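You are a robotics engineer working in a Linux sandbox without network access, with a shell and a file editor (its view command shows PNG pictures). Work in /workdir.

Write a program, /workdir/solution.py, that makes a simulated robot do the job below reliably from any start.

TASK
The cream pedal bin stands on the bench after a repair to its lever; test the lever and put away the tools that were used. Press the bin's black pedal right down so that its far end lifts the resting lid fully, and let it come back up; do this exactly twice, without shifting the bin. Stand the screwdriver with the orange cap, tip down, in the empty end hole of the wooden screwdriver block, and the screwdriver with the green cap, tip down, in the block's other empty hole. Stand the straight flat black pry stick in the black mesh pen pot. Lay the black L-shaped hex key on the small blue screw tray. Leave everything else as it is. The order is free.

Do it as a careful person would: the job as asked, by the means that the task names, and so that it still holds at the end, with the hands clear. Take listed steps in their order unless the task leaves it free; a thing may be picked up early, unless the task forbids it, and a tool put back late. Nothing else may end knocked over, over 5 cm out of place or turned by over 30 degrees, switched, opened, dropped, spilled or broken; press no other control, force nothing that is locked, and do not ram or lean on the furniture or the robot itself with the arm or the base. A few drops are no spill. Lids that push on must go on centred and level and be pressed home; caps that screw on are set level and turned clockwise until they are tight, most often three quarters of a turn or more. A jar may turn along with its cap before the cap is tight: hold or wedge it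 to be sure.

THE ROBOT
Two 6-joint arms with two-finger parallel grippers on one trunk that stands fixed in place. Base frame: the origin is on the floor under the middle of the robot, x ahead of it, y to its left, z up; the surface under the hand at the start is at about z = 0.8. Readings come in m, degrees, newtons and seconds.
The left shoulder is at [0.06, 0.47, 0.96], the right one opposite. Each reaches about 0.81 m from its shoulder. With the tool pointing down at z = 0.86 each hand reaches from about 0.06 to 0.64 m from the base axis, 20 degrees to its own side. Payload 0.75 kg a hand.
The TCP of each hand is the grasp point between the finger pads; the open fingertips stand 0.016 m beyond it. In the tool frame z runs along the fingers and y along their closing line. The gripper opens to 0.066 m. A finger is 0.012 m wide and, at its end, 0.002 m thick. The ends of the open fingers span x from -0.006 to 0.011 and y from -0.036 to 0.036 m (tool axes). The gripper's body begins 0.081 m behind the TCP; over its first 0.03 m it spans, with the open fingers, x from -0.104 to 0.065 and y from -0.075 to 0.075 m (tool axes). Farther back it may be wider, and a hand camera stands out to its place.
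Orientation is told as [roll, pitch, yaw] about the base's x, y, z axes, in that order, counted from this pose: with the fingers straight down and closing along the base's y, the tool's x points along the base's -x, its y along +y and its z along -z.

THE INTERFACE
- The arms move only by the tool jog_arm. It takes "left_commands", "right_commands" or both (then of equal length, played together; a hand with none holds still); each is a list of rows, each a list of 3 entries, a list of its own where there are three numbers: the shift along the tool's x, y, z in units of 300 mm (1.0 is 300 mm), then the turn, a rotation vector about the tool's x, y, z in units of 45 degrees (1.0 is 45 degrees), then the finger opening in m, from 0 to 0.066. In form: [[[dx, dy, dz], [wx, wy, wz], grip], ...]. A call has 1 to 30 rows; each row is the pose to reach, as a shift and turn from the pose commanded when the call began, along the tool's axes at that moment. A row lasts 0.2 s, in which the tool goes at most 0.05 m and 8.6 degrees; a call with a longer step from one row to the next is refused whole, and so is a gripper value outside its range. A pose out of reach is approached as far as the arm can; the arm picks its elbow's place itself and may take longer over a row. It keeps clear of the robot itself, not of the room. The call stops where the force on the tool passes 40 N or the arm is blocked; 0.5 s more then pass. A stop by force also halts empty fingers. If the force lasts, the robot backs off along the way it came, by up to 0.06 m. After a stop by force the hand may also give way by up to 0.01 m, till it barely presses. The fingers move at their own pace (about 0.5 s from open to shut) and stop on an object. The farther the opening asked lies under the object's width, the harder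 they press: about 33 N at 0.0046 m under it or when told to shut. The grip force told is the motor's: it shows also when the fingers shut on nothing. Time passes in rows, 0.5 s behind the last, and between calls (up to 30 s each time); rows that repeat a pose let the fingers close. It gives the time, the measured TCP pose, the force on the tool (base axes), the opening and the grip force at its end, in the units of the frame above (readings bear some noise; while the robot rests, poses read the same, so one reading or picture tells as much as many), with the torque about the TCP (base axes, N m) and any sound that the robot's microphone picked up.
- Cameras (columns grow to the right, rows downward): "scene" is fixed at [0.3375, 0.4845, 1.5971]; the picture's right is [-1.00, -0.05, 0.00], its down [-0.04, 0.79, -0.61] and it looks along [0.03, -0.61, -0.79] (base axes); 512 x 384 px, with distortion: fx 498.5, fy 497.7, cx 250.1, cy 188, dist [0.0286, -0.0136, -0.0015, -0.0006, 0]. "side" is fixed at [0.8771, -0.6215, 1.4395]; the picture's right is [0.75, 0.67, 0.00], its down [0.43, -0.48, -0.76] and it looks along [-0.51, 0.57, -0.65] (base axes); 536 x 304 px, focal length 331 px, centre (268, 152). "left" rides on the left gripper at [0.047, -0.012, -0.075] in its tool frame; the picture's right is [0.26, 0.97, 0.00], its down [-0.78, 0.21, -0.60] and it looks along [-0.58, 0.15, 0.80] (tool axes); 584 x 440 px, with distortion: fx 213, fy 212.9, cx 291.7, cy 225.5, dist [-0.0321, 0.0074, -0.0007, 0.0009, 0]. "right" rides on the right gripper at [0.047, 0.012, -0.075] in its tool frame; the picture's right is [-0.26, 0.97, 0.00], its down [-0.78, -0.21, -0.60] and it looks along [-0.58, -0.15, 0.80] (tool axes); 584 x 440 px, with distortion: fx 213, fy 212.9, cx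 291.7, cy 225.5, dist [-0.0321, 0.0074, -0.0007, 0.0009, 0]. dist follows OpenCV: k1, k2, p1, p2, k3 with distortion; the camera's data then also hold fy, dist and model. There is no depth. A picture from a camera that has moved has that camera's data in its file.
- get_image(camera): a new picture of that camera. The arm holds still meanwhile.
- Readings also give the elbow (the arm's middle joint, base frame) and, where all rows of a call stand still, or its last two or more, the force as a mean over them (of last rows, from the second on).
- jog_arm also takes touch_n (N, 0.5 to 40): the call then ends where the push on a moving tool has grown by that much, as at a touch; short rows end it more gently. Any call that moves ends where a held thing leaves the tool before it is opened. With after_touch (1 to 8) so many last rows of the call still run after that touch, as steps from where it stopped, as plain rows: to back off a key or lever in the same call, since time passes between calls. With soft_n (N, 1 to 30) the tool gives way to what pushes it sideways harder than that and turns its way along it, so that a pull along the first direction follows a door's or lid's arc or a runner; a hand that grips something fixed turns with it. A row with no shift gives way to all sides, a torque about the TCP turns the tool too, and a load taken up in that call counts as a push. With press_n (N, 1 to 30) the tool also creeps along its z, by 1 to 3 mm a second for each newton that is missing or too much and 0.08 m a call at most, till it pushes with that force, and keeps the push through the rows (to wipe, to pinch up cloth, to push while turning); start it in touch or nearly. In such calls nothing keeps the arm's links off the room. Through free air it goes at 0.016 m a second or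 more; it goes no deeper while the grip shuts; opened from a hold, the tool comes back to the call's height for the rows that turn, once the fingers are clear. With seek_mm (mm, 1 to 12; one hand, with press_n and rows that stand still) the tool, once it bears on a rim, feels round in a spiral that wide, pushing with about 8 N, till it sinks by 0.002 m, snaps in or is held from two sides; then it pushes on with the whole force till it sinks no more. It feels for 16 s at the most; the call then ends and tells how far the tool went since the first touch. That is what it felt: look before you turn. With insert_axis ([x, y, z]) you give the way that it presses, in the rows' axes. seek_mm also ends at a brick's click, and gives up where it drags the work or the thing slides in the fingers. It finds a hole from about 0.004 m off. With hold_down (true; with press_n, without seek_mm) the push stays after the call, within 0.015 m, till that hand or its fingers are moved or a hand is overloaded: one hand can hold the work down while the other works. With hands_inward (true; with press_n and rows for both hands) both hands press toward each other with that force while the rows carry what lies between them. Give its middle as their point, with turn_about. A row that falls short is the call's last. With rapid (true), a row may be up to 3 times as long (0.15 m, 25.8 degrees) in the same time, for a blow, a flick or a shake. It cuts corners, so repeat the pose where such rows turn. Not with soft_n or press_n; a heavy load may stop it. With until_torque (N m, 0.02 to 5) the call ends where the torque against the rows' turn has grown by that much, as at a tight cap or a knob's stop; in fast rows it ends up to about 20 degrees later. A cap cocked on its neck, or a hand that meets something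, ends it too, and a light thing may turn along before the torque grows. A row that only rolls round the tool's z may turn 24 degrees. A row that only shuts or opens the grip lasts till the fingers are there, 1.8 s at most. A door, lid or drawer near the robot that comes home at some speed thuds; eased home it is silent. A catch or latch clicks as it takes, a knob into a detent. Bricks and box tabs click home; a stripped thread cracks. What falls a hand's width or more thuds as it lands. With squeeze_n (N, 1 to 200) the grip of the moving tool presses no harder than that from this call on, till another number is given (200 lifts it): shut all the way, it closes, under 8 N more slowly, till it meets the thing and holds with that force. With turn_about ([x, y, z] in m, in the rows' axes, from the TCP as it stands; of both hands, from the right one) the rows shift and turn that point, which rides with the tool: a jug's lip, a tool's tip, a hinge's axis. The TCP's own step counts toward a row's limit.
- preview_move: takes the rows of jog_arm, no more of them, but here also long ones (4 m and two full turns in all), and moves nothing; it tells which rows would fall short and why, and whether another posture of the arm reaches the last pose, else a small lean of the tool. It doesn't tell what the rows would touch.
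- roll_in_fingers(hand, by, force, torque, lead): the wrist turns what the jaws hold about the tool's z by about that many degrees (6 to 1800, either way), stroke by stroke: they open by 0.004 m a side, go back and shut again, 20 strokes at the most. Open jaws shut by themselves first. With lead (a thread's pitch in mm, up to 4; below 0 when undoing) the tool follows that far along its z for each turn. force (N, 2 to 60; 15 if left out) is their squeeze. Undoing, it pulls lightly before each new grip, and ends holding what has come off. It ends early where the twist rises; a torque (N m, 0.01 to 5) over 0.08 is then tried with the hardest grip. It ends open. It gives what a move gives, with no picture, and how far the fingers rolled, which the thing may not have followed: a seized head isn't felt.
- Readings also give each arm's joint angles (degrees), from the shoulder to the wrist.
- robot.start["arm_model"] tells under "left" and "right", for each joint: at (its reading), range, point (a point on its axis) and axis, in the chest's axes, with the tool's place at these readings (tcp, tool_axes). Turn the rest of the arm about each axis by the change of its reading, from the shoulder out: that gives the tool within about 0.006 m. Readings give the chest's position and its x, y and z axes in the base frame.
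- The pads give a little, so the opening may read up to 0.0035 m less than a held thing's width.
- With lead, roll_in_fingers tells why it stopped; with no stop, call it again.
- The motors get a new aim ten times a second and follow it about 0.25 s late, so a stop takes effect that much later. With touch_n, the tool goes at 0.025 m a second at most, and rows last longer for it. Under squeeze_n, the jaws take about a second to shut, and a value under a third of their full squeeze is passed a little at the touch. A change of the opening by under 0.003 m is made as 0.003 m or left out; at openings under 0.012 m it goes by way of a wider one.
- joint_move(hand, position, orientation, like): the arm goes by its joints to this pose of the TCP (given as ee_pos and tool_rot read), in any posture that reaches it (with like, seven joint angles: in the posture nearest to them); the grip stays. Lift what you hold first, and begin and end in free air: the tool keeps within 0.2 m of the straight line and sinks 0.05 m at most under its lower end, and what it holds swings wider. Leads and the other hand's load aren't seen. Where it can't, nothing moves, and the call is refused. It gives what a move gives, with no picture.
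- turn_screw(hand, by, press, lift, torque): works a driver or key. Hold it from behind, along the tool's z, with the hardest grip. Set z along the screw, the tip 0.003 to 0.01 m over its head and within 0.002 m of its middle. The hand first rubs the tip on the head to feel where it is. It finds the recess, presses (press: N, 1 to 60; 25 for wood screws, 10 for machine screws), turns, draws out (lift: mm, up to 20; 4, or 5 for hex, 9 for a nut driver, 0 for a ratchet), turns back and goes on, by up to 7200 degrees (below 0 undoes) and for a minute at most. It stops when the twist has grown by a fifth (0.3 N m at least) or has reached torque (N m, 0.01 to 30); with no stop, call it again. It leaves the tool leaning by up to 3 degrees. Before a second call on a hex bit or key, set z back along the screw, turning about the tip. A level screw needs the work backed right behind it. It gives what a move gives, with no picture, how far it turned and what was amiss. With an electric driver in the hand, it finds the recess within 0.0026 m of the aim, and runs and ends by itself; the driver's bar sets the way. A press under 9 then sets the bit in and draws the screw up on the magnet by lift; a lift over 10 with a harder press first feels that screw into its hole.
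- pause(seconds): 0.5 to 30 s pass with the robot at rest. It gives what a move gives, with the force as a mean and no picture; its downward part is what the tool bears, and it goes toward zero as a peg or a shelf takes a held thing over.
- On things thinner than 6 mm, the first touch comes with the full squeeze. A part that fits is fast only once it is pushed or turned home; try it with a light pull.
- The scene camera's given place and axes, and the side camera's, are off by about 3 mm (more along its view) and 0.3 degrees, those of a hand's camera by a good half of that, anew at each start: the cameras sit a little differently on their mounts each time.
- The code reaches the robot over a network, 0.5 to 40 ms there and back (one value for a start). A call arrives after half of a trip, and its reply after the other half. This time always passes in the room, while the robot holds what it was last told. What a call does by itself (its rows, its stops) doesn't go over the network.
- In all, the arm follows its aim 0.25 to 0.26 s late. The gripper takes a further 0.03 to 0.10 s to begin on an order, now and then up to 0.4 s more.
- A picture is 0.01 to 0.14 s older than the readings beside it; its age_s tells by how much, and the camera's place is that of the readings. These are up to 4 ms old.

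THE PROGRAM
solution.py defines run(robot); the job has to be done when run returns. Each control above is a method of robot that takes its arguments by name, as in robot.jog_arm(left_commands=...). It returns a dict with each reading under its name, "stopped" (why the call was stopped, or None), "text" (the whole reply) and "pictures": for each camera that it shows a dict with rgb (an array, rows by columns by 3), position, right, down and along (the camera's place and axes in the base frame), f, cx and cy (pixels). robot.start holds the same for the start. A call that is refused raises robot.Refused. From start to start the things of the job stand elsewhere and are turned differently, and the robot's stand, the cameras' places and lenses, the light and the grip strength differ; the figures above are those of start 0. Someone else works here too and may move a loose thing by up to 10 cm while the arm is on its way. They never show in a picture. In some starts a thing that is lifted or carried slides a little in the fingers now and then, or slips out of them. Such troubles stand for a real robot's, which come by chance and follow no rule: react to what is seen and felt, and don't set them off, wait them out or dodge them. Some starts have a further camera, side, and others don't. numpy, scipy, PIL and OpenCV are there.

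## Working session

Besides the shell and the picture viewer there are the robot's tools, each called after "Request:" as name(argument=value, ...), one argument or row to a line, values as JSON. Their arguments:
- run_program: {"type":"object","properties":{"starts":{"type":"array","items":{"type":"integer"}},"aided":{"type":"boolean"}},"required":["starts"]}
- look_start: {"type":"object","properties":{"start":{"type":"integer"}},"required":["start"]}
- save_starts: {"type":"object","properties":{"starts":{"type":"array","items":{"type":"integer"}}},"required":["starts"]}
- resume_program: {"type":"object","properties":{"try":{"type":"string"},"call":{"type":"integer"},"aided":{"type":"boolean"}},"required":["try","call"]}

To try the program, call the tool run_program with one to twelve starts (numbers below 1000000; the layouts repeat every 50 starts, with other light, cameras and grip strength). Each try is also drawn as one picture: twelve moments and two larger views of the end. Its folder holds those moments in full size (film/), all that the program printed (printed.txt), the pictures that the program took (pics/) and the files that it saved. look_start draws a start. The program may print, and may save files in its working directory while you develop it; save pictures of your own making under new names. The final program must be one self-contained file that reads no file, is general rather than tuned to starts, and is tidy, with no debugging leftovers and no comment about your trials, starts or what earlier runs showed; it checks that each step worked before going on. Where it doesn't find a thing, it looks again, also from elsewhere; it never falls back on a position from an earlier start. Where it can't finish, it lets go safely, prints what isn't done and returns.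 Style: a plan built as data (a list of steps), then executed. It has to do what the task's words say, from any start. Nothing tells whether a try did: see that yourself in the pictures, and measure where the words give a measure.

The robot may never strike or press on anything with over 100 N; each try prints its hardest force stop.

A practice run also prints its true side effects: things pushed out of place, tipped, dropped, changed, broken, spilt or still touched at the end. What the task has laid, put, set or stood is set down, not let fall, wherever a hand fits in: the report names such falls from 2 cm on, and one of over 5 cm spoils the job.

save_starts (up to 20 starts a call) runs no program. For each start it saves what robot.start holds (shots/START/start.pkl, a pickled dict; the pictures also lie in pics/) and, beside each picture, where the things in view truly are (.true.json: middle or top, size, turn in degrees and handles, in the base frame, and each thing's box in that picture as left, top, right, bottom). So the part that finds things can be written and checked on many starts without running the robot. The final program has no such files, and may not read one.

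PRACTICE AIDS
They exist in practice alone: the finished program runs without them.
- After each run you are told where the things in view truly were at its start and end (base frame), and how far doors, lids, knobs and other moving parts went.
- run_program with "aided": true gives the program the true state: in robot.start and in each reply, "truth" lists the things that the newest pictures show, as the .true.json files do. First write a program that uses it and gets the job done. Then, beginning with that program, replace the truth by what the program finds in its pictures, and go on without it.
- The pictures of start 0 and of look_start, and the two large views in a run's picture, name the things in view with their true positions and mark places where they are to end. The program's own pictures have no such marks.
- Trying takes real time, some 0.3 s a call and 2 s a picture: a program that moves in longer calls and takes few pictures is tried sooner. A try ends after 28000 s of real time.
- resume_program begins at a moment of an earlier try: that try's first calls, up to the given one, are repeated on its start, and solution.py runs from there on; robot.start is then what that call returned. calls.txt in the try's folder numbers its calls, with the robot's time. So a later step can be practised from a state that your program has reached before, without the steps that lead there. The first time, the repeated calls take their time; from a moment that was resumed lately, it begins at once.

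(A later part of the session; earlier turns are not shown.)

```bash
cd /workdir/dev; cat build.sh; wc -l src/*; cat src/a_geometry.py src/b_shapes.py
```

```text
#!/bin/bash
# dev build: sol.py (module) and ../solution.py (recorder wrapper)
cd /workdir/dev/src; cat a_*.py b_*.py c_*.py d_*.py e_*.py f_*.py > /workdir/dev/sol.py
cat /workdir/dev/sol.py /workdir/dev/rec_tail.py > /workdir/solution.py
  146 src/a_geometry.py
  173 src/b_shapes.py
  477 src/c_world.py
  320 src/d_motion.py
  149 src/e_job.py
  388 src/f_steps.py
 1653 total
"""Test the lever of a pedal bin and put away the tools that were used.

The job is the list PLAN at the end of this file.  Every picture is matched against the
outlines of the things on the bench; one Kalman filter keeps their poses together with the
errors of the joint readings and of the camera mounts.  Moves are planned against that
estimate and closed on the joint readings.  Lengths are in metres, angles in radians.
"""
import itertools
from dataclasses import dataclass

import cv2
import numpy as np
from scipy.sparse.csgraph import dijkstra
from scipy.spatial.transform import Rotation

DEG = np.pi / 180
X, Y, Z = np.eye(3)
SIDES = ("left", "right")
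BENCH = 0.8                                  # height of the bench top
WORK_AREA = ((0.15, -0.65), (0.80, 0.65))    # corners of the part of it that is searched


class Trouble(Exception):
    """A step did not work as planned."""


# ---------------------------------------------------------------- poses (4 x 4 matrices)

def unit(v):
    return v / np.maximum(np.linalg.norm(v, axis=-1, keepdims=True), 1e-12)


def shift(*offset):
    pose = np.eye(4)
    pose[:3, 3] = np.hstack(offset)
    return pose


def turn(vector):
    pose = np.eye(4)
    pose[:3, :3] = cv2.Rodrigues(np.asarray(vector, float))[0]
    return pose


def aimed(place, along, x_hint):
    """The pose at a place whose z lies along a direction and whose x is nearest to a hint."""
    pose = shift(place)
    z = unit(np.asarray(along, float))
    y = unit(np.cross(z, x_hint))
    pose[:3, :3] = np.column_stack([np.cross(y, z), y, z])
    return pose


def inverse(pose):
    return np.linalg.inv(pose)


def carry(pose, points):
    return np.asarray(points) @ pose[:3, :3].T + pose[:3, 3]


def rotation_vector(pose):
    return Rotation.from_matrix(pose[:3, :3]).as_rotvec()


def heading(azimuth, elevation=0.0):
    return np.array([np.cos(azimuth) * np.cos(elevation),
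                     np.sin(azimuth) * np.cos(elevation), np.sin(elevation)])


def line(start, end, count):
    return np.linspace(np.array(start, float), np.array(end, float), count)


def circle(radius, height, count=8):
    return np.array([radius * heading(2 * np.pi * k / count) + height * Z for k in range(count)])


# ---------------------------------------------------------------- the robot's build

SHOULDER = {"left": np.array([0.06, 0.47, 0.96]), "right": np.array([0.06, -0.47, 0.96])}
UPPER_ARM, UPPER_ARM_KINK = np.hypot(0.3, 0.05955), np.arctan2(0.05955, 0.3)
FOREARM, HAND = 0.3, 0.1997
JOINT_LOW = np.array([-120, -95, 25, -160, 15, -162]) * DEG     # the wrist always stays bent
JOINT_HIGH = np.array([120, 62, 165, 160, 118, 162]) * DEG
OPEN = 0.066
FINGERTIP = np.array([0.004, 0.0, 0.0155])                      # in the tool frame
# Convex pieces of one finger: x, distance outside the opening, z in the tool frame.
FINGER = (np.array([[0.009, 0, 0.016], [-0.001, 0, 0.016], [0.009, 0.002, 0.016],
                    [-0.001, 0.002, 0.016], [0.022, 0.005, -0.042], [0.022, 0.023, -0.042],
                    [-0.027, 0.006, -0.054], [-0.027, 0.024, -0.054]]),
          np.array([[x, y, z] for y in (0.005, 0.025) for x, z in
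                    ((0.024, -0.040), (0.029, -0.047), (0.027, -0.056), (0.019, -0.085),
                     (-0.02, -0.09), (-0.027, -0.054))]))
# Balls (x, y, z, radius) that cover one finger, and the rest of the hand.
FINGER_BALLS = np.array(
    [[x, 0.001 + 0.17 * back, 0.0135 - back, 0.0025 + 0.16 * back]
     for back in (0, 0.005, 0.012, 0.021, 0.032, 0.046, 0.062, 0.08)
     for x in np.linspace(0.001 - 0.3 * min(back, 0.06), 0.007 + 0.2 * min(back, 0.06), 3)])
HAND_BALLS = np.array(
    [[x, y, -0.096, 0.021] for x in (-0.012, 0.01) for y in np.linspace(-0.06, 0.06, 6)]
    + [[0.05, 0.0, -0.079, 0.024], [-0.05, 0, -0.125, 0.022], [-0.08, 0, -0.12, 0.034],
       [0, 0, -0.125, 0.036], [0, 0, -0.16, 0.036], [0, 0, -0.2, 0.038]])


def chain(side, q):
    """The tool's pose for joint angles q, and a point on each joint's axis, and the axes."""
    waist = turn(Z * q[0])
    forearm = waist @ turn(Y * (q[1] + q[2]))
    rolled = forearm @ turn(Z * q[3])
    tool = rolled @ turn(Y * q[4]) @ turn(Z * q[5])
    elbow = SHOULDER[side] + UPPER_ARM * heading(q[0], np.pi / 2 - q[1] - UPPER_ARM_KINK)
    wrist = elbow + FOREARM * forearm[:3, 2]
    tool[:3, 3] = wrist + HAND * tool[:3, 2]
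    points = np.array([SHOULDER[side], SHOULDER[side], elbow, wrist, wrist, wrist])
    axes = np.array([Z, waist[:3, 1], waist[:3, 1], forearm[:3, 2], rolled[:3, 1], tool[:3, 2]])
    return tool, points, axes


def joints_for(side, tool):
    """The joint angles for a tool pose, with the elbow up; they may lie beyond the limits."""
    wrist = carry(tool, -HAND * Z) - SHOULDER[side]
    far = np.linalg.norm(wrist)
    waist, lean = np.arctan2(wrist[1], wrist[0]), np.arccos(wrist[2] / far)
    upper, lower = (np.arccos(np.clip((a * a + far * far - b * b) / (2 * a * far), -1, 1))
                    for a, b in ((UPPER_ARM, FOREARM), (FOREARM, UPPER_ARM)))
    rest = inverse(turn(Z * waist) @ turn(Y * (lean + lower))) @ tool
    return np.array([waist, lean - upper - UPPER_ARM_KINK, upper + lower + UPPER_ARM_KINK,
                     np.arctan2(rest[1, 2], rest[0, 2]), np.arccos(np.clip(rest[2, 2], -1, 1)),
                     np.arctan2(rest[2, 1], -rest[2, 0])])


def joint_room(q):
    """How far the joints are from their nearest limit; below zero beyond it."""
    return min((q - JOINT_LOW).min(), (JOINT_HIGH - q).min())


def arm_balls(side, q, opening):
    """Balls that cover an arm in a posture: first the fingers, then the hand, then the links."""
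    tool, points, _ = chain(side, q)
    finger = FINGER_BALLS + [0, opening / 2, 0, 0]
    hand = np.vstack([finger, finger * [1, -1, 1, 1], HAND_BALLS])
    hand[:, :3] = carry(tool, hand[:, :3])
    links = np.vstack([line(points[3], points[2], 8)[1:], line(points[2], points[1], 6)[1:-1]])
    return np.vstack([hand, np.column_stack([links, np.full(len(links), 0.048)])])


# ---------------------------------------------------------------- what the things look like

# Measures of red, green and blue that are about 1 on a thing and about 0 on the white bench.
TINTS = {
    "black": lambda r, g, b: 1.35 - 1.5 * np.maximum(np.maximum(r, g), b),
    "pale": lambda r, g, b: r + g - 1.1,
    "hole": lambda r, g, b: 2.2 - 2.5 * r - g,
    "blue": lambda r, g, b: 3 * (b - r),
    "wood": lambda r, g, b: 2.6 * (r - b),
    "cream": lambda r, g, b: 6 * r + 3 * g - 9 * b,
    "yellow": lambda r, g, b: r + g - 2 * b,
    "green": lambda r, g, b: 4 * (g - np.maximum(r, b)),
    "orange": lambda r, g, b: 2.5 * (r - g),
}


class Part:
    """A convex prism with rounded corners; each level is a height and an inset of the walls."""

    def __init__(self, tint, length, width, levels, rounding=None, at=np.eye(4), solid=True):
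        self.tint, self.at, self.solid = tint, at, solid
        self.rounding = width / 2 if rounding is None else rounding
        self.core = np.array([length, width]) / 2 - self.rounding
        levels = [level if isinstance(level, tuple) else (level, 0.0) for level in levels]
        self.bottom, self.top = levels[0][0], levels[-1][0]
        rays = circle(1, 0, 48 if self.rounding > 0.02 else 16) @ turn(Z * 0.01)[:3, :3]
        corners = np.sign(rays) * [*self.core, 0]
        self.corners = carry(at, np.vstack([corners + rays * (self.rounding - inset) + height * Z
                                            for height, inset in levels]))

    def balls(self):
        """Balls that cover a slim part."""
        count = int((self.top - self.bottom) / 0.01) + 2
        radius = self.rounding + self.core.max()
        axis = line((self.bottom + radius) * Z, (self.top - radius) * Z, count)
        return np.column_stack([carry(self.at, axis), np.full(count, radius)])

    def distance(self, points):
        """Signed distance from points that are given in the prism's own frame."""
        beyond = np.maximum(np.abs(points[..., :2]) - self.core, 0)
        across = np.hypot(beyond[..., 0], beyond[..., 1]) - self.rounding
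        along = np.maximum(self.bottom - points[..., 2], points[..., 2] - self.top)
        inside = np.minimum(np.maximum(across, along), 0)
        return np.hypot(np.maximum(across, 0), np.maximum(along, 0)) + inside


@dataclass
class Shape:
    """A thing's parts, and how it is searched for.

    Each probe names a tint, points that show it and points beside them that don't.  The first
    probe holds however the thing is turned.
    """
    parts: list
    probes: list
    rests: tuple = (shift(0, 0, BENCH),)     # the ways it lies on the bench
    detail: float = 0.004                    # the coarsest pixel in which it can be told
    turns: int = 72                          # headings tried in a search
    likeness: float = 0.72                   # the least score of its probes that counts
    slack: float = 0.0004                    # how far its true outline may be from the parts'
    two_way: bool = False                    # whether it looks the same after half a turn


def spot(tint, radius, height=0.0):
    return tint, height * Z, circle(radius, height)


def stripe(tint, start, end, count, beside):
    points = line(start, end, count)
    return tint, np.vstack([points, points]), np.vstack([points + beside, points - beside])


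def ends(tint, inside, outside):
    return tint, np.array(inside, float), np.array(outside, float)


ALONG_X = turn(Y * np.pi / 2)                # lays a prism's axis along x
DRIVER_TIP = np.array([0.128, 0, 0])         # from the middle of the cap
STICK_END = np.array([0.071, 0, 0])
HOLES = [np.array([x, 0, 0.042]) for x in (-0.054, -0.018, 0.018, 0.054)]   # the empty end first
HOLE_DEPTH = 0.037
POT_RADIUS, POT_HEIGHT, POT_FLOOR = 0.04, 0.098, 0.004
TRAY_FLOOR = 0.003
PEDAL_TOP, PEDAL_TRAVEL = 0.044, 0.026
BIN_AXIS = shift(0.149, 0, 0)                # from the middle of the pedal


def driver_shape(cap):
    cap_levels = [(-0.007, 0.0024), -0.004, 0.003, (0.0064, 0.0012)]
    handle_levels = [(0.0064, 0.0014), 0.016, 0.070, (0.0785, 0.0024), (0.0795, 0.0036)]
    return Shape(
        [Part(cap, 0.014, 0.014, cap_levels, at=ALONG_X),
         Part("black", 0.014, 0.014, handle_levels, at=ALONG_X),
         Part(None, 0.006, 0.006, [0.0795, DRIVER_TIP[0]], at=ALONG_X)],
        [spot(cap, 0.017), stripe("black", 0.06 * X, 0.07 * X, 2, 0.014 * Y),
         stripe("black", 0.02 * X, 0.05 * X, 4, 0.014 * Y), ends("black", [0.07 * X], [0.1 * X])],
        rests=(shift(0, 0, BENCH + 0.007),), detail=0.003)


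SHAPES = {
    "screw tray": Shape(
        [Part("blue", 0.1404, 0.1004, [0, 0.009], 0.006)],
        [spot("blue", 0.105, 0.005),
         ends("blue", [(x, y * 0.04, 0.005) for x in (-0.055, 0, 0.055) for y in (-1, 1)],
              [(x, y * 0.061, 0.005) for x in (-0.055, 0, 0.055) for y in (-1, 1)]),
         ends("blue", [(x * 0.058, y, 0.005) for y in (-0.035, 0, 0.035) for x in (-1, 1)],
              [(x * 0.083, y, 0.005) for y in (-0.035, 0, 0.035) for x in (-1, 1)])],
        detail=0.007, turns=36, two_way=True),
    "block": Shape(
        [Part("wood", 0.1444, 0.0524, [0, 0.042], 0.002)]
        + [Part("hole", 0.0088, 0.0088, [0.0002], 0.0002, shift(hole), solid=False)
           for hole in HOLES[:2]],
        [spot("wood", 0.12, 0.03),
         ends("wood", [(x, y * 0.018, 0.042) for x in (-0.06, -0.03, 0, 0.06) for y in (-1, 1)],
              [(x, y * 0.075, 0.021) for x in (-0.06, -0.03, 0, 0.06) for y in (-1, 1)]),
         stripe("hole", HOLES[0], HOLES[1], 2, 0.013 * Y),
         ends("black", [hole + z * Z for hole in HOLES[2:] for z in (0.03, 0.05, 0.07)],
              [(-0.036, 0, 0.042)])],
        detail=0.003, slack=0.0006),
    "blue driver": driver_shape("blue"),
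    "yellow driver": driver_shape("yellow"),
    "orange driver": driver_shape("orange"),
    "green driver": driver_shape("green"),
    "pen pot": Shape(
        [Part("black", 0.0804, 0.0804, [0, 0.007], solid=False),
         Part("black", 0.081, 0.081, [0.0915, POT_HEIGHT], solid=False),
         Part(None, 0.08, 0.08, [0, POT_HEIGHT])],
        [spot("black", 0.075),
         ends("black", circle(0.028, 0.003, 12), circle(0.052, 0.003, 12)),
         ends("black", circle(0.039, 0.095, 16), circle(0.052, 0.095, 16))],
        turns=1, likeness=0.6, slack=0.001),
    "bin": Shape(
        [Part("black", 0.048, 0.094, [0.034, 0.042, (PEDAL_TOP, 0.001)], 0.011),
         Part("black", 0.246, 0.246, [0, 0.025], at=BIN_AXIS),
         Part("pale", 0.244, 0.244, [0.026, 0.337], at=BIN_AXIS),
         Part(None, 0.25, 0.25, [0.337, 0.38], at=BIN_AXIS),
         Part(None, 0.03, 0.075, [0.345, 0.36], 0.002, shift(0.024, 0, 0))],
        [spot("black", 0.07, PEDAL_TOP),
         ends("cream", carry(BIN_AXIS, [0.12 * heading(a) + z * Z for a in (2.7, np.pi, 3.6)
                                        for z in (0.09, 0.14)]), [PEDAL_TOP * Z]),
         ends("black", [(x, y, PEDAL_TOP) for x in (-0.016, 0.016) for y in (-0.036, 0, 0.036)],
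              [(0.024, 0, 0.1)]),
         ends("black", [(-0.012, y, 0.04) for y in (-0.036, 0.036, -0.03, 0.03)],
              [(-0.025, -0.062, 0.04), (-0.025, 0.062, 0.04), (-0.045, -0.03, 0.04),
               (-0.045, 0.03, 0.04)])],
        detail=0.005, slack=0.0015),
    "pry stick": Shape(
        [Part("black", 0.0042, 0.0068, [(-0.0705, 0.002), -0.05, 0.05, (0.0705, 0.002)], 0.0021,
              ALONG_X)],
        [spot("black", 0.012), stripe("black", -0.06 * X, -0.045 * X, 3, 0.008 * Y),
         stripe("black", 0.045 * X, 0.06 * X, 3, 0.008 * Y),
         stripe("black", -0.035 * X, 0.035 * X, 7, 0.008 * Y),
         ends("black", [-0.058 * X, 0.058 * X], [-0.079 * X, 0.079 * X])],
        rests=(shift(0, 0, BENCH + 0.002),), detail=0.0027, turns=120, slack=0.0012,
        two_way=True),
    "hex key": Shape(
        [Part("black", 0.0058, 0.0058, [-0.0475, 0.04], at=ALONG_X),
         Part("black", 0.0058, 0.0058, [0.005, 0.0332], at=aimed(0.0447 * X, Y, X))],
        [spot("black", 0.011), stripe("black", -0.04 * X, -0.03 * X, 2, 0.008 * Y),
         stripe("black", -0.02 * X, 0.03 * X, 5, 0.008 * Y),
         stripe("black", (0.0447, 0.012, 0), (0.0447, 0.027, 0), 3, 0.008 * X),
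         ends("black", [-0.04 * X, 0.036 * X], [-0.058 * X, 0.056 * X])],
        rests=(shift(0, 0, BENCH + 0.0025), shift(0, 0, BENCH + 0.0025) @ turn(X * np.pi)),
        detail=0.0027, turns=90),
}
STANDING = {"blue driver": 2, "yellow driver": 3}       # the holes that are taken


def stood_in(hole):
    """The pose, in the block's frame, of a screwdriver that stands in a hole."""
    return shift(HOLES[hole] - HOLE_DEPTH * Z) @ ALONG_X @ shift(-DRIVER_TIP)
```

```bash
cd /workdir/dev; cat src/c_world.py
```

```text
# ---------------------------------------------------------------- the estimate of the world

EDGE_BIAS = 0.3      # pixels by which blur moves an edge into the darker thing
SURE = 0.85          # the likeness from which a thing is no longer searched for elsewhere


def spread(tilt, spin, across, up):
    """Standard deviations of a pose's turn and shift, with z as the upright."""
    return np.array([tilt * DEG, tilt * DEG, spin * DEG, across, across, up])


STOOD = spread(1, 0.1, 0.002, 0.0005)     # how a screwdriver stands in its hole
NUDGED = spread(0, 2, 0.004, 0)           # how a touch may move a thing


class Belief:
    """Mean and covariance of all the small corrections that the pictures tell."""

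    def __init__(self):
        self.mean, self.cov = np.zeros(0), np.zeros((0, 0))

    def add(self, deviations):
        count = len(deviations)
        columns = np.arange(count) + len(self.mean)
        self.mean, self.cov = np.pad(self.mean, (0, count)), np.pad(self.cov, (0, count))
        self.fade(columns, 0.0, deviations)
        return columns

    def fade(self, columns, kept, deviations):
        """Keep only a share of what is known about some corrections."""
        self.mean[columns] *= kept
        self.cov[columns] *= kept
        self.cov[:, columns] *= kept
        self.cov[columns, columns] += (1 - kept ** 2) * np.square(deviations)


class Body:
    """A thing or a camera: its pose is estimated in a parent's frame or in the base frame."""

    def __init__(self, belief, name, shape=None):
        self.belief, self.name, self.shape = belief, name, shape
        self.columns = belief.add(np.zeros(6))
        self.parent = self.base = None
        self.likeness = 0.0      # how well its probes fitted where it was found
        self.mistakes = []       # places where a close look did not show it
        self.play = NUDGED       # how it may move unnoticed

    def put(self, base, deviations, parent=None):
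        self.parent, self.base = parent, base
        self.play = 2 * deviations if parent else NUDGED
        self.belief.fade(self.columns, 0.0, deviations)

    def disbelieve(self):
        self.likeness = 0.0
        self.mistakes.append(self.pose()[:3, 3])

    def mistakes_at(self, places):
        """How often it was wrongly believed near places, given as complex numbers."""
        return sum(np.abs(places - complex(*place[:2])) < 0.015 for place in self.mistakes)

    def loosen(self, deviations):
        """Allow for a move that the body may have made."""
        self.belief.cov[self.columns, self.columns] += np.square(deviations)

    def local_pose(self):
        correction = self.belief.mean[self.columns]
        pose = turn(correction[:3]) @ self.base
        pose[:3, 3] = self.base[:3, 3] + correction[3:]
        return pose

    def pose(self):
        return self.parent.pose() @ self.local_pose() if self.parent else self.local_pose()

    def twists(self):
        """The body's turn and shift (about the base's origin) for each correction."""
        twists = self.parent.twists() if self.parent else np.zeros((6, len(self.belief.mean)))
        axes = self.parent.pose()[:3, :3] if self.parent else np.eye(3)
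        twists[:3, self.columns[:3]] = twists[3:, self.columns[3:]] = axes
        twists[3:, self.columns[:3]] = np.cross(self.pose()[:3, 3], axes.T).T
        return twists

    def distance(self, points, without=None):
        pose = self.pose()
        return np.min([part.distance(carry(inverse(pose @ part.at), points))
                       for part in self.shape.parts if part.solid and part is not without]
                      + [np.ones(np.shape(points)[:-1])], axis=0)


class Hand:
    """An arm's readings and their errors: of its stand, and of its joints, lasting or not."""
    STAND = np.full(3, 0.007)
    LASTING = np.array([1.5, 1.5, 1.5, 2.5, 2.5, 2.5]) * DEG
    CHANGING = np.array([0.05, 0.08, 0.08, 0.15, 0.15, 0.15]) * DEG

    def __init__(self, belief, side):
        self.belief, self.side = belief, side
        self.stand, self.lasting, self.changing = map(
            belief.add, (self.STAND, self.LASTING, self.CHANGING))
        self.read = self.opening = None

    def note(self, reply):
        tool = shift(reply[self.side + "_ee_pos"])
        rolled = Rotation.from_euler("xyz", reply[self.side + "_tool_rot"], degrees=True)
        tool[:3, :3] = rolled.as_matrix() @ np.diag([-1, 1, -1])
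        read = joints_for(self.side, tool)
        if self.read is not None:
            moved = np.abs(read - self.read).max()
            self.belief.fade(self.changing, np.exp(-moved / 0.8), self.CHANGING)
        self.read, self.opening = read, reply[self.side + "_gripper_width"]

    def error(self):
        return self.belief.mean[self.lasting] + self.belief.mean[self.changing]

    def pose(self, read=None):
        """Where the tool truly is at given readings, or at the present ones."""
        joints = (self.read if read is None else read) + self.error()
        return shift(self.belief.mean[self.stand]) @ chain(self.side, joints)[0]

    def posture(self, tool):
        """The readings at which the tool truly has a pose."""
        return joints_for(self.side, shift(-self.belief.mean[self.stand]) @ tool) - self.error()

    def twists(self):
        _, points, axes = chain(self.side, self.read + self.error())
        twists = np.zeros((6, len(self.belief.mean)))
        twists[3:, self.stand] = np.eye(3)
        twists[:, self.lasting] = np.vstack([axes.T, np.cross(points, axes).T])
        twists[:, self.changing] = twists[:, self.lasting]
        return twists

    def balls(self, read=None, opening=None):
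        joints = (self.read if read is None else read) + self.error()
        balls = arm_balls(self.side, joints, self.opening if opening is None else opening)
        return balls + [*self.belief.mean[self.stand], 0]


def ball_distance(points, balls):
    squares = (np.square(points).sum(-1)[..., None] + np.square(balls[:, :3]).sum(1)
               - 2 * points @ balls[:, :3].T)
    return (np.sqrt(np.maximum(squares, 0)) - balls[:, 3]).min(-1)


def camera_pose(picture):
    return aimed(picture["position"], picture["along"], picture["right"])


class View:
    """A picture without lens distortion, scaled so that the bench is white."""

    def __init__(self, picture, camera):
        self.camera = camera
        self.focal = np.array([picture["f"], picture.get("fy", picture["f"])])
        self.centre = np.array([picture["cx"], picture["cy"]]) - 0.5
        rgb = picture["rgb"].astype(np.float32)
        light = rgb.mean(2)
        low, high = np.percentile(light, (80, 97))
        rgb /= np.median(rgb[(light >= low) & (light <= high)], 0)
        lens = np.column_stack([np.vstack([np.diag(self.focal), [0, 0]]), [*self.centre, 1]])
        maps = cv2.initUndistortRectifyMap(lens, np.array(picture.get("dist", [0] * 5), float),
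                                           None, lens, light.shape[::-1], cv2.CV_32FC1)
        rgb = cv2.GaussianBlur(cv2.remap(rgb, *maps, cv2.INTER_CUBIC), (0, 0), 0.55)
        self.tints = {name: tint(*cv2.split(rgb)) for name, tint in TINTS.items()}
        filled = cv2.remap(np.ones(light.shape, np.float32), *maps, cv2.INTER_NEAREST)
        self.frame = cv2.erode(filled, np.ones((7, 7)), borderValue=0)
        self.free = self.frame
        if camera.parent:
            self.mask_fingers(camera.parent.opening)

    def mask_fingers(self, opening):
        self.free = self.frame.copy()
        for piece, mirror in itertools.product(FINGER, (1, -1)):
            corners = carry(self.camera.parent.pose(), (piece + opening / 2 * Y) * [1, mirror, 1])
            hull = cv2.convexHull(self.project(corners)[0].astype(np.int32))
            cv2.fillConvexPoly(self.free, hull, 0)
            cv2.polylines(self.free, [hull], True, 0, 13)
        self.free[-30:] = 0

    def project(self, points, pose=None):
        """Pixels and depths of points, for the camera as it stands or at another pose."""
        seen = carry(inverse(self.camera.pose() if pose is None else pose), points)
        depth = np.maximum(seen[..., 2], 0.002)
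        return seen[..., :2] / depth[..., None] * self.focal + self.centre, depth

    def slopes(self, points):
        """How the pixels of points move with a turn and shift of the points."""
        pixels, depth = self.project(points)
        axes = self.camera.pose()[:3, :3].T
        moves = (self.focal[:, None] * axes[:2] - (pixels - self.centre)[..., None] * axes[2])
        moves /= depth[:, None, None]
        return np.concatenate([np.cross(points[:, None], moves), moves], -1)

    @staticmethod
    def lookup(image, pixels):
        flat = np.clip(pixels.reshape(-1, 2), -9, 9999).astype(np.float32)
        padded = np.pad(flat, ((0, 1024 - len(flat) % 1024), (0, 0))).reshape(-1, 1024, 2)
        values = cv2.remap(image, padded, None, cv2.INTER_LINEAR)
        return values.ravel()[:len(flat)].reshape(pixels.shape[:-1])

    def shows(self, pixels):
        return self.lookup(self.free, pixels) > 0.5

    def pixel_size(self, points):
        """About how much one pixel covers at these points."""
        return self.project(points)[1] / self.focal[0]

    def probe(self, probe, places, turns, rest):
        """How well a probe fits at places and turns on the bench, both as complex numbers."""
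        tint, *sides = probe
        pixels = []
        for side in np.broadcast_arrays(*sides):
            side = carry(rest, side)
            flat = places[:, None] + turns[:, None] * (side[:, 0] + 1j * side[:, 1])
            points = np.stack(np.broadcast_arrays(flat.real, flat.imag, side[:, 2]), -1)
            pixels.append(self.project(points)[0])
        inside, outside = (self.lookup(self.tints[tint], side) for side in pixels)
        undecided = ~self.shows(pixels[0]) | ~self.shows(pixels[1])
        if tint == "black":
            undecided |= np.minimum(inside, outside) > 0.6
        return np.where(undecided, 0.3, np.clip((inside - outside) / 0.6, 0, 1)).mean(1)

    def outline(self, corners):
        """Points on the outline of a convex solid, and their outward normals in the picture."""
        pixels, depth = self.project(corners)
        pixels, corners = pixels[depth > 0.01], corners[depth > 0.01]
        if len(corners) < 8:
            return np.zeros((0, 3)), np.zeros((0, 2))
        start = cv2.convexHull(pixels.astype(np.float32), returnPoints=False).ravel()
        end = np.roll(start, -1)
        edges = pixels[end] - pixels[start]
        lengths, along = np.linalg.norm(edges, axis=1), unit(edges)
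        bends = np.arccos(np.clip((along * np.roll(along, 1, 0)).sum(1), -1, 1))
        shares = lengths / lengths.sum() + 0.02 * (bends + np.roll(bends, -1))
        count = int(np.clip(lengths.sum() / 4, 10, 60))
        places = np.interp((np.arange(count) + 0.5) / count * shares.sum(),
                           np.r_[0, np.cumsum(shares)], np.arange(len(start) + 1))
        edge, part = places.astype(int), places[:, None] % 1
        points = corners[start[edge]] * (1 - part) + corners[end[edge]] * part
        return points, along[edge][:, ::-1] * [1, -1]


@dataclass
class Outline:
    """The points of a thing's outline that a view should show."""
    points: np.ndarray       # in the thing's frame
    normals: np.ndarray
    tints: np.ndarray
    shares: np.ndarray       # of their parts' outlines
    visible: float           # the share of the whole outline that they make up

    def values(self, view, pixels):
        """Each point's own tint at the pixels that are given for it."""
        values = np.zeros(pixels.shape[:-1])
        for tint in set(self.tints):
            values[self.tints == tint] = view.lookup(view.tints[tint], pixels[self.tints == tint])
        return values

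    def edges(self, view, pixels, span):
        """How far out from each pixel the best edge lies, whether there is one, and whether
        none can show because the background has the same tint."""
        steps = np.arange(-span - 1.5, span + 1.6, 0.5)
        profile = self.values(view, pixels[:, None] + steps[:, None] * self.normals[:, None])
        drop, steps = profile[:, :-4] - profile[:, 4:], steps[2:-2]
        before, at, after = drop[:, :-2], drop[:, 1:-1], drop[:, 2:]
        peaks = np.where((at >= before) & (at > after), at, 0)
        best = np.argmax(peaks * (1 - 0.5 * np.square(steps[1:-1] / span)), 1)
        rows = np.arange(len(best))
        before, at, after, peak = (values[rows, best] for values in (before, at, after, peaks))
        fine = 0.25 * (before - after) / np.minimum(before - 2 * at + after, -1e-6)
        found = (peak > 0.15) & view.shows(pixels)
        merged = (profile[:, 2:-2].min(1) > 0.55) | ~view.shows(pixels)
        return steps[best + 1] + np.clip(fine, -0.5, 0.5) + EDGE_BIAS, found, merged & ~found


class World:
    """The hands, the cameras and the things, as far as the pictures have shown them."""

    def __init__(self):
        self.belief = Belief()
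        self.hands = {side: Hand(self.belief, side) for side in SIDES}
        self.things = {name: Body(self.belief, name, shape) for name, shape in SHAPES.items()}
        self.cameras, self.first_views = {}, {}
        self.random = np.random.default_rng(0)

    def note(self, reply):
        for hand in self.hands.values():
            hand.note(reply)

    def known(self):
        return [thing for thing in self.things.values() if thing.base is not None]

    def view(self, name, picture):
        hand, base = self.hands.get(name), camera_pose(picture)
        if hand:
            base = inverse(chain(name, hand.read)[0]) @ base
        if name not in self.cameras:
            self.cameras[name] = Body(self.belief, name)
            mount = spread(0.2, 0.2, 0.002, 0.002) if hand else spread(0.35, 0.35, 0.005, 0.005)
            self.cameras[name].put(base, mount, hand)
        self.cameras[name].base = base
        view = View(picture, self.cameras[name])
        self.first_views.setdefault(name, view)
        return view

    def doubt(self, body, point, other):
        """How unsure it is, seen from above, where a body's point lies relative to another body."""
        twists = body.twists() - other.twists()
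        moves = (twists[3:] + np.cross(twists[:3].T, carry(body.pose(), point)).T)[:2]
        return np.sqrt(np.linalg.eigvalsh(moves @ self.belief.cov @ moves.T).max())

    def hidden(self, points, eye, thing, part, looker):
        """Which points on a part of a thing something hides from an eye on the looker's hand."""
        steps = np.minimum(np.r_[0:0.04:0.003, 0.04:0.16:0.007, 0.16:0.7:0.02],
                           np.linalg.norm(points - eye, axis=1)[:, None] - 0.02)
        rays = points[:, None] + steps[..., None] * unit(eye - points)[:, None]
        blocked = thing.distance(rays, part) < (-0.0004 if part else -1)
        for other in self.known():
            if other is not thing and other is not thing.parent:
                blocked |= other.distance(rays) < 0.001 + 0.015 * steps
        for hand in self.hands.values():
            if hand is not looker:
                blocked |= ball_distance(rays, hand.balls()) < 0.002 + 0.015 * steps
        return blocked.any(1)

    def outline(self, view, thing):
        pose, eye, pieces, total = thing.pose(), view.camera.pose()[:3, 3], [], 0
        for part in thing.shape.parts:
            if part.tint:
                points, normals = view.outline(carry(pose, part.corners))
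                count, keep = len(points), view.shows(view.project(points)[0])
                if keep.any():
                    keep[keep] = ~self.hidden(points[keep], eye, thing, part, view.camera.parent)
                total += max(count, 10)
                pieces.append((carry(inverse(pose), points[keep]), normals[keep],
                               np.full(keep.sum(), part.tint),
                               np.full(keep.sum(), 1 / max(count, 1))))
        columns = [np.concatenate(column) for column in zip(*pieces)]
        return Outline(*columns, len(columns[0]) / total)

    def lay_over(self, view, thing, outline):
        """Move the estimate, within its uncertainty, so that the outline lies on the picture."""
        points = carry(thing.pose(), outline.points)
        twists = thing.twists() - view.camera.twists()
        sizes, axes = np.linalg.eigh(twists @ self.belief.cov @ twists.T)
        sizes = np.sqrt(np.maximum(sizes, 1e-14))
        pixels, moves = view.project(points)[0], view.slopes(points) @ (axes * sizes)
        doubt = np.sqrt(np.square(moves).sum((1, 2)).mean())
        best, reach, count = np.zeros(6), 1.3, int(min(100 * doubt ** 2, 8000))
        normals = outline.normals[:, None]
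        while reach * doubt > 1.5:
            tries = np.vstack([best, best + reach * self.random.normal(size=(count, 6))])
            moved = pixels[:, None] + (moves @ tries.T).transpose(0, 2, 1)
            contrast = (outline.values(view, moved - 1.3 * normals)
                        - outline.values(view, moved + (1.5 + 0.1 * reach * doubt) * normals))
            scores = (np.clip(contrast, -0.3, 0.6) * view.shows(moved)).mean(0)
            best = tries[np.argmax(scores - 0.004 * np.square(tries).sum(1))]
            reach, count = reach / 3, min(count, 600)
        self.belief.mean += self.belief.cov @ twists.T @ axes @ (best / sizes)

    def match(self, view, thing, least_visible=0.12, overlaid=False):
        """Fit a thing to a view, and keep the fit if the edges agree and the thing can be there.

        Gives the share of the edges that agree (0 unless the fit is kept), and the share of the
        thing's outline that could be judged.
        """
        belief, prior = self.belief, self.belief.mean.copy()
        outline = self.outline(view, thing)
        visible = outline.visible
        if visible >= least_visible and not overlaid:
            self.lay_over(view, thing, outline)
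        for span, anew in ((5, True), (4, False), (3, False), (2.5, True), (2, False), (2, False)):
            if anew and outline.visible >= least_visible:
                outline = self.outline(view, thing)
            if outline.visible < least_visible:
                belief.mean = prior
                return 0.0, visible
            points = carry(thing.pose(), outline.points)
            offsets, found, merged = outline.edges(view, view.project(points)[0], span)
            slopes = np.einsum("ni,nij->nj", outline.normals, view.slopes(points))
            twists = thing.twists() - view.camera.twists()
            noise = np.hypot(0.35, thing.shape.slack / view.pixel_size(points))
            weights = found * 8 * outline.shares / noise ** 2
            weights /= np.square(1 + np.square(offsets / (0.4 * span + noise)))
            sureness = slopes.T @ (weights[:, None] * slopes)
            doubt = twists @ belief.cov @ twists.T
            gain = np.linalg.inv(np.eye(6) + sureness @ doubt)
            pull = gain @ slopes.T @ (weights * (offsets + slopes @ twists @ (belief.mean - prior)))
            belief.mean = prior + belief.cov @ twists.T @ pull
        visible = outline.visible * np.mean(~merged)
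        agreeing = np.sum(found & (np.abs(offsets) < 0.7 + noise)) / max(np.sum(~merged), 1)
        self.debug = (outline, offsets, found, pull @ doubt @ pull, view.pixel_size(points), agreeing)  # DEBUG
        if visible < least_visible or agreeing < 0.7 or pull @ doubt @ pull > 25:
            belief.mean = prior
            return 0.0, visible
        belief.cov -= belief.cov @ twists.T @ gain @ sureness @ twists @ belief.cov
        belief.cov = (belief.cov + belief.cov.T) / 2
        return agreeing, visible

    def candidates(self, view, thing):
        """The few poses on the bench at which a thing's probes fit a view best, with scores."""
        shape = thing.shape
        step = 0.0025 if shape.detail <= 0.003 else 0.004
        grid = np.mgrid[tuple(slice(*ends, step) for ends in zip(*WORK_AREA))].reshape(2, -1).T
        points = np.column_stack([grid, np.full(len(grid), BENCH)])
        points = points[(view.pixel_size(points) < shape.detail)
                        & view.shows(view.project(points)[0])]
        places = points[:, 0] + 1j * points[:, 1]
        scores = view.probe(shape.probes[0], places, np.ones(len(places)), shape.rests[0])
        best = np.argsort(-scores)[:min(4000, np.sum(scores > 0.35))]
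        for other in self.known():
            if other is not thing:
                best = best[other.distance(points[best] + 0.003 * Z) > 0.002]
        rated = []
        for rest in shape.rests:
            at = np.repeat(places[best], shape.turns)
            turns = np.tile(np.exp(2j * np.pi * np.arange(shape.turns) / shape.turns), len(best))
            total = np.zeros(len(at))
            for probe in shape.probes[1:]:
                scores = view.probe(probe, at, turns, rest)
                total += scores / (len(shape.probes) - 1)
                at, turns, total = at[scores > 0.25], turns[scores > 0.25], total[scores > 0.25]
            total -= 0.12 * thing.mistakes_at(at)
            for k in np.argsort(-total)[:min(100, np.sum(total > shape.likeness))]:
                place = shift(at[k].real, at[k].imag, 0)
                rated.append((total[k], place @ turn(Z * np.angle(turns[k])) @ rest))
        chosen = []
        for score, pose in sorted(rated, key=lambda pair: -pair[0]):
            if all(np.abs((pose - other) * [1, 1, 1, 15]).max() > 0.3 for _, other in chosen):
                chosen.append((score, pose))
        return chosen[:3]

    def search(self, view, thing):
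        """Look for a thing anywhere on the bench, where it fits better than it has so far."""
        before = self.belief.mean.copy(), self.belief.cov.copy(), thing.parent, thing.base
        facing = X if thing.base is None else thing.pose()[:3, 0]
        for score, pose in self.candidates(view, thing):
            if score > thing.likeness:
                if thing.shape.two_way and pose[:3, 0] @ facing < 0:
                    pose = pose @ turn(Z * np.pi)
                thing.put(pose, spread(0.2, 15, 0.05, 0.0003))
                if self.match(view, thing, 0.4, overlaid=True)[0]:
                    thing.likeness = score
                    return True
        self.belief.mean, self.belief.cov, thing.parent, thing.base = before
        return False

    def follow(self, view, thing):
        """Match a thing where it is believed to be or a little way off; gives whether it is."""
        agreeing, visible = self.match(view, thing)
        if not agreeing and visible > 0.3:
            before = self.belief.cov.copy()
            thing.loosen(thing.play)
            agreeing = self.match(view, thing)[0]
            self.debug_log(view, thing, visible, 0)  # DEBUG
            if not agreeing:
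                self.belief.cov = before
        self.debug_log(view, thing, visible, agreeing)  # DEBUG
        place = thing.pose()[:3, 3]
        coarseness = view.pixel_size(place) / thing.shape.detail
        if visible > 0.5 and coarseness < 1 and not agreeing:
            thing.likeness = 0.0
        elif visible > 0.5 and coarseness < 0.5 and not thing.mistakes_at(complex(*place[:2])):
            thing.likeness = max(thing.likeness, 0.9 * agreeing * visible)
        return agreeing > 0

    def see(self, view):
        """Use a view for all things; gives those that it shows."""
        shown = {thing for thing in self.known() if self.follow(view, thing)}
        for name, thing in self.things.items():
            if name in STANDING:
                if thing.base is None and self.things["block"] in shown:
                    thing.put(stood_in(STANDING[name]), STOOD, self.things["block"])
            elif not thing.parent and thing.likeness < SURE:
                if self.search(view, thing):
                    shown.add(thing)
                self.debug_log(view, thing, None, thing in shown)  # DEBUG
        return shown
```

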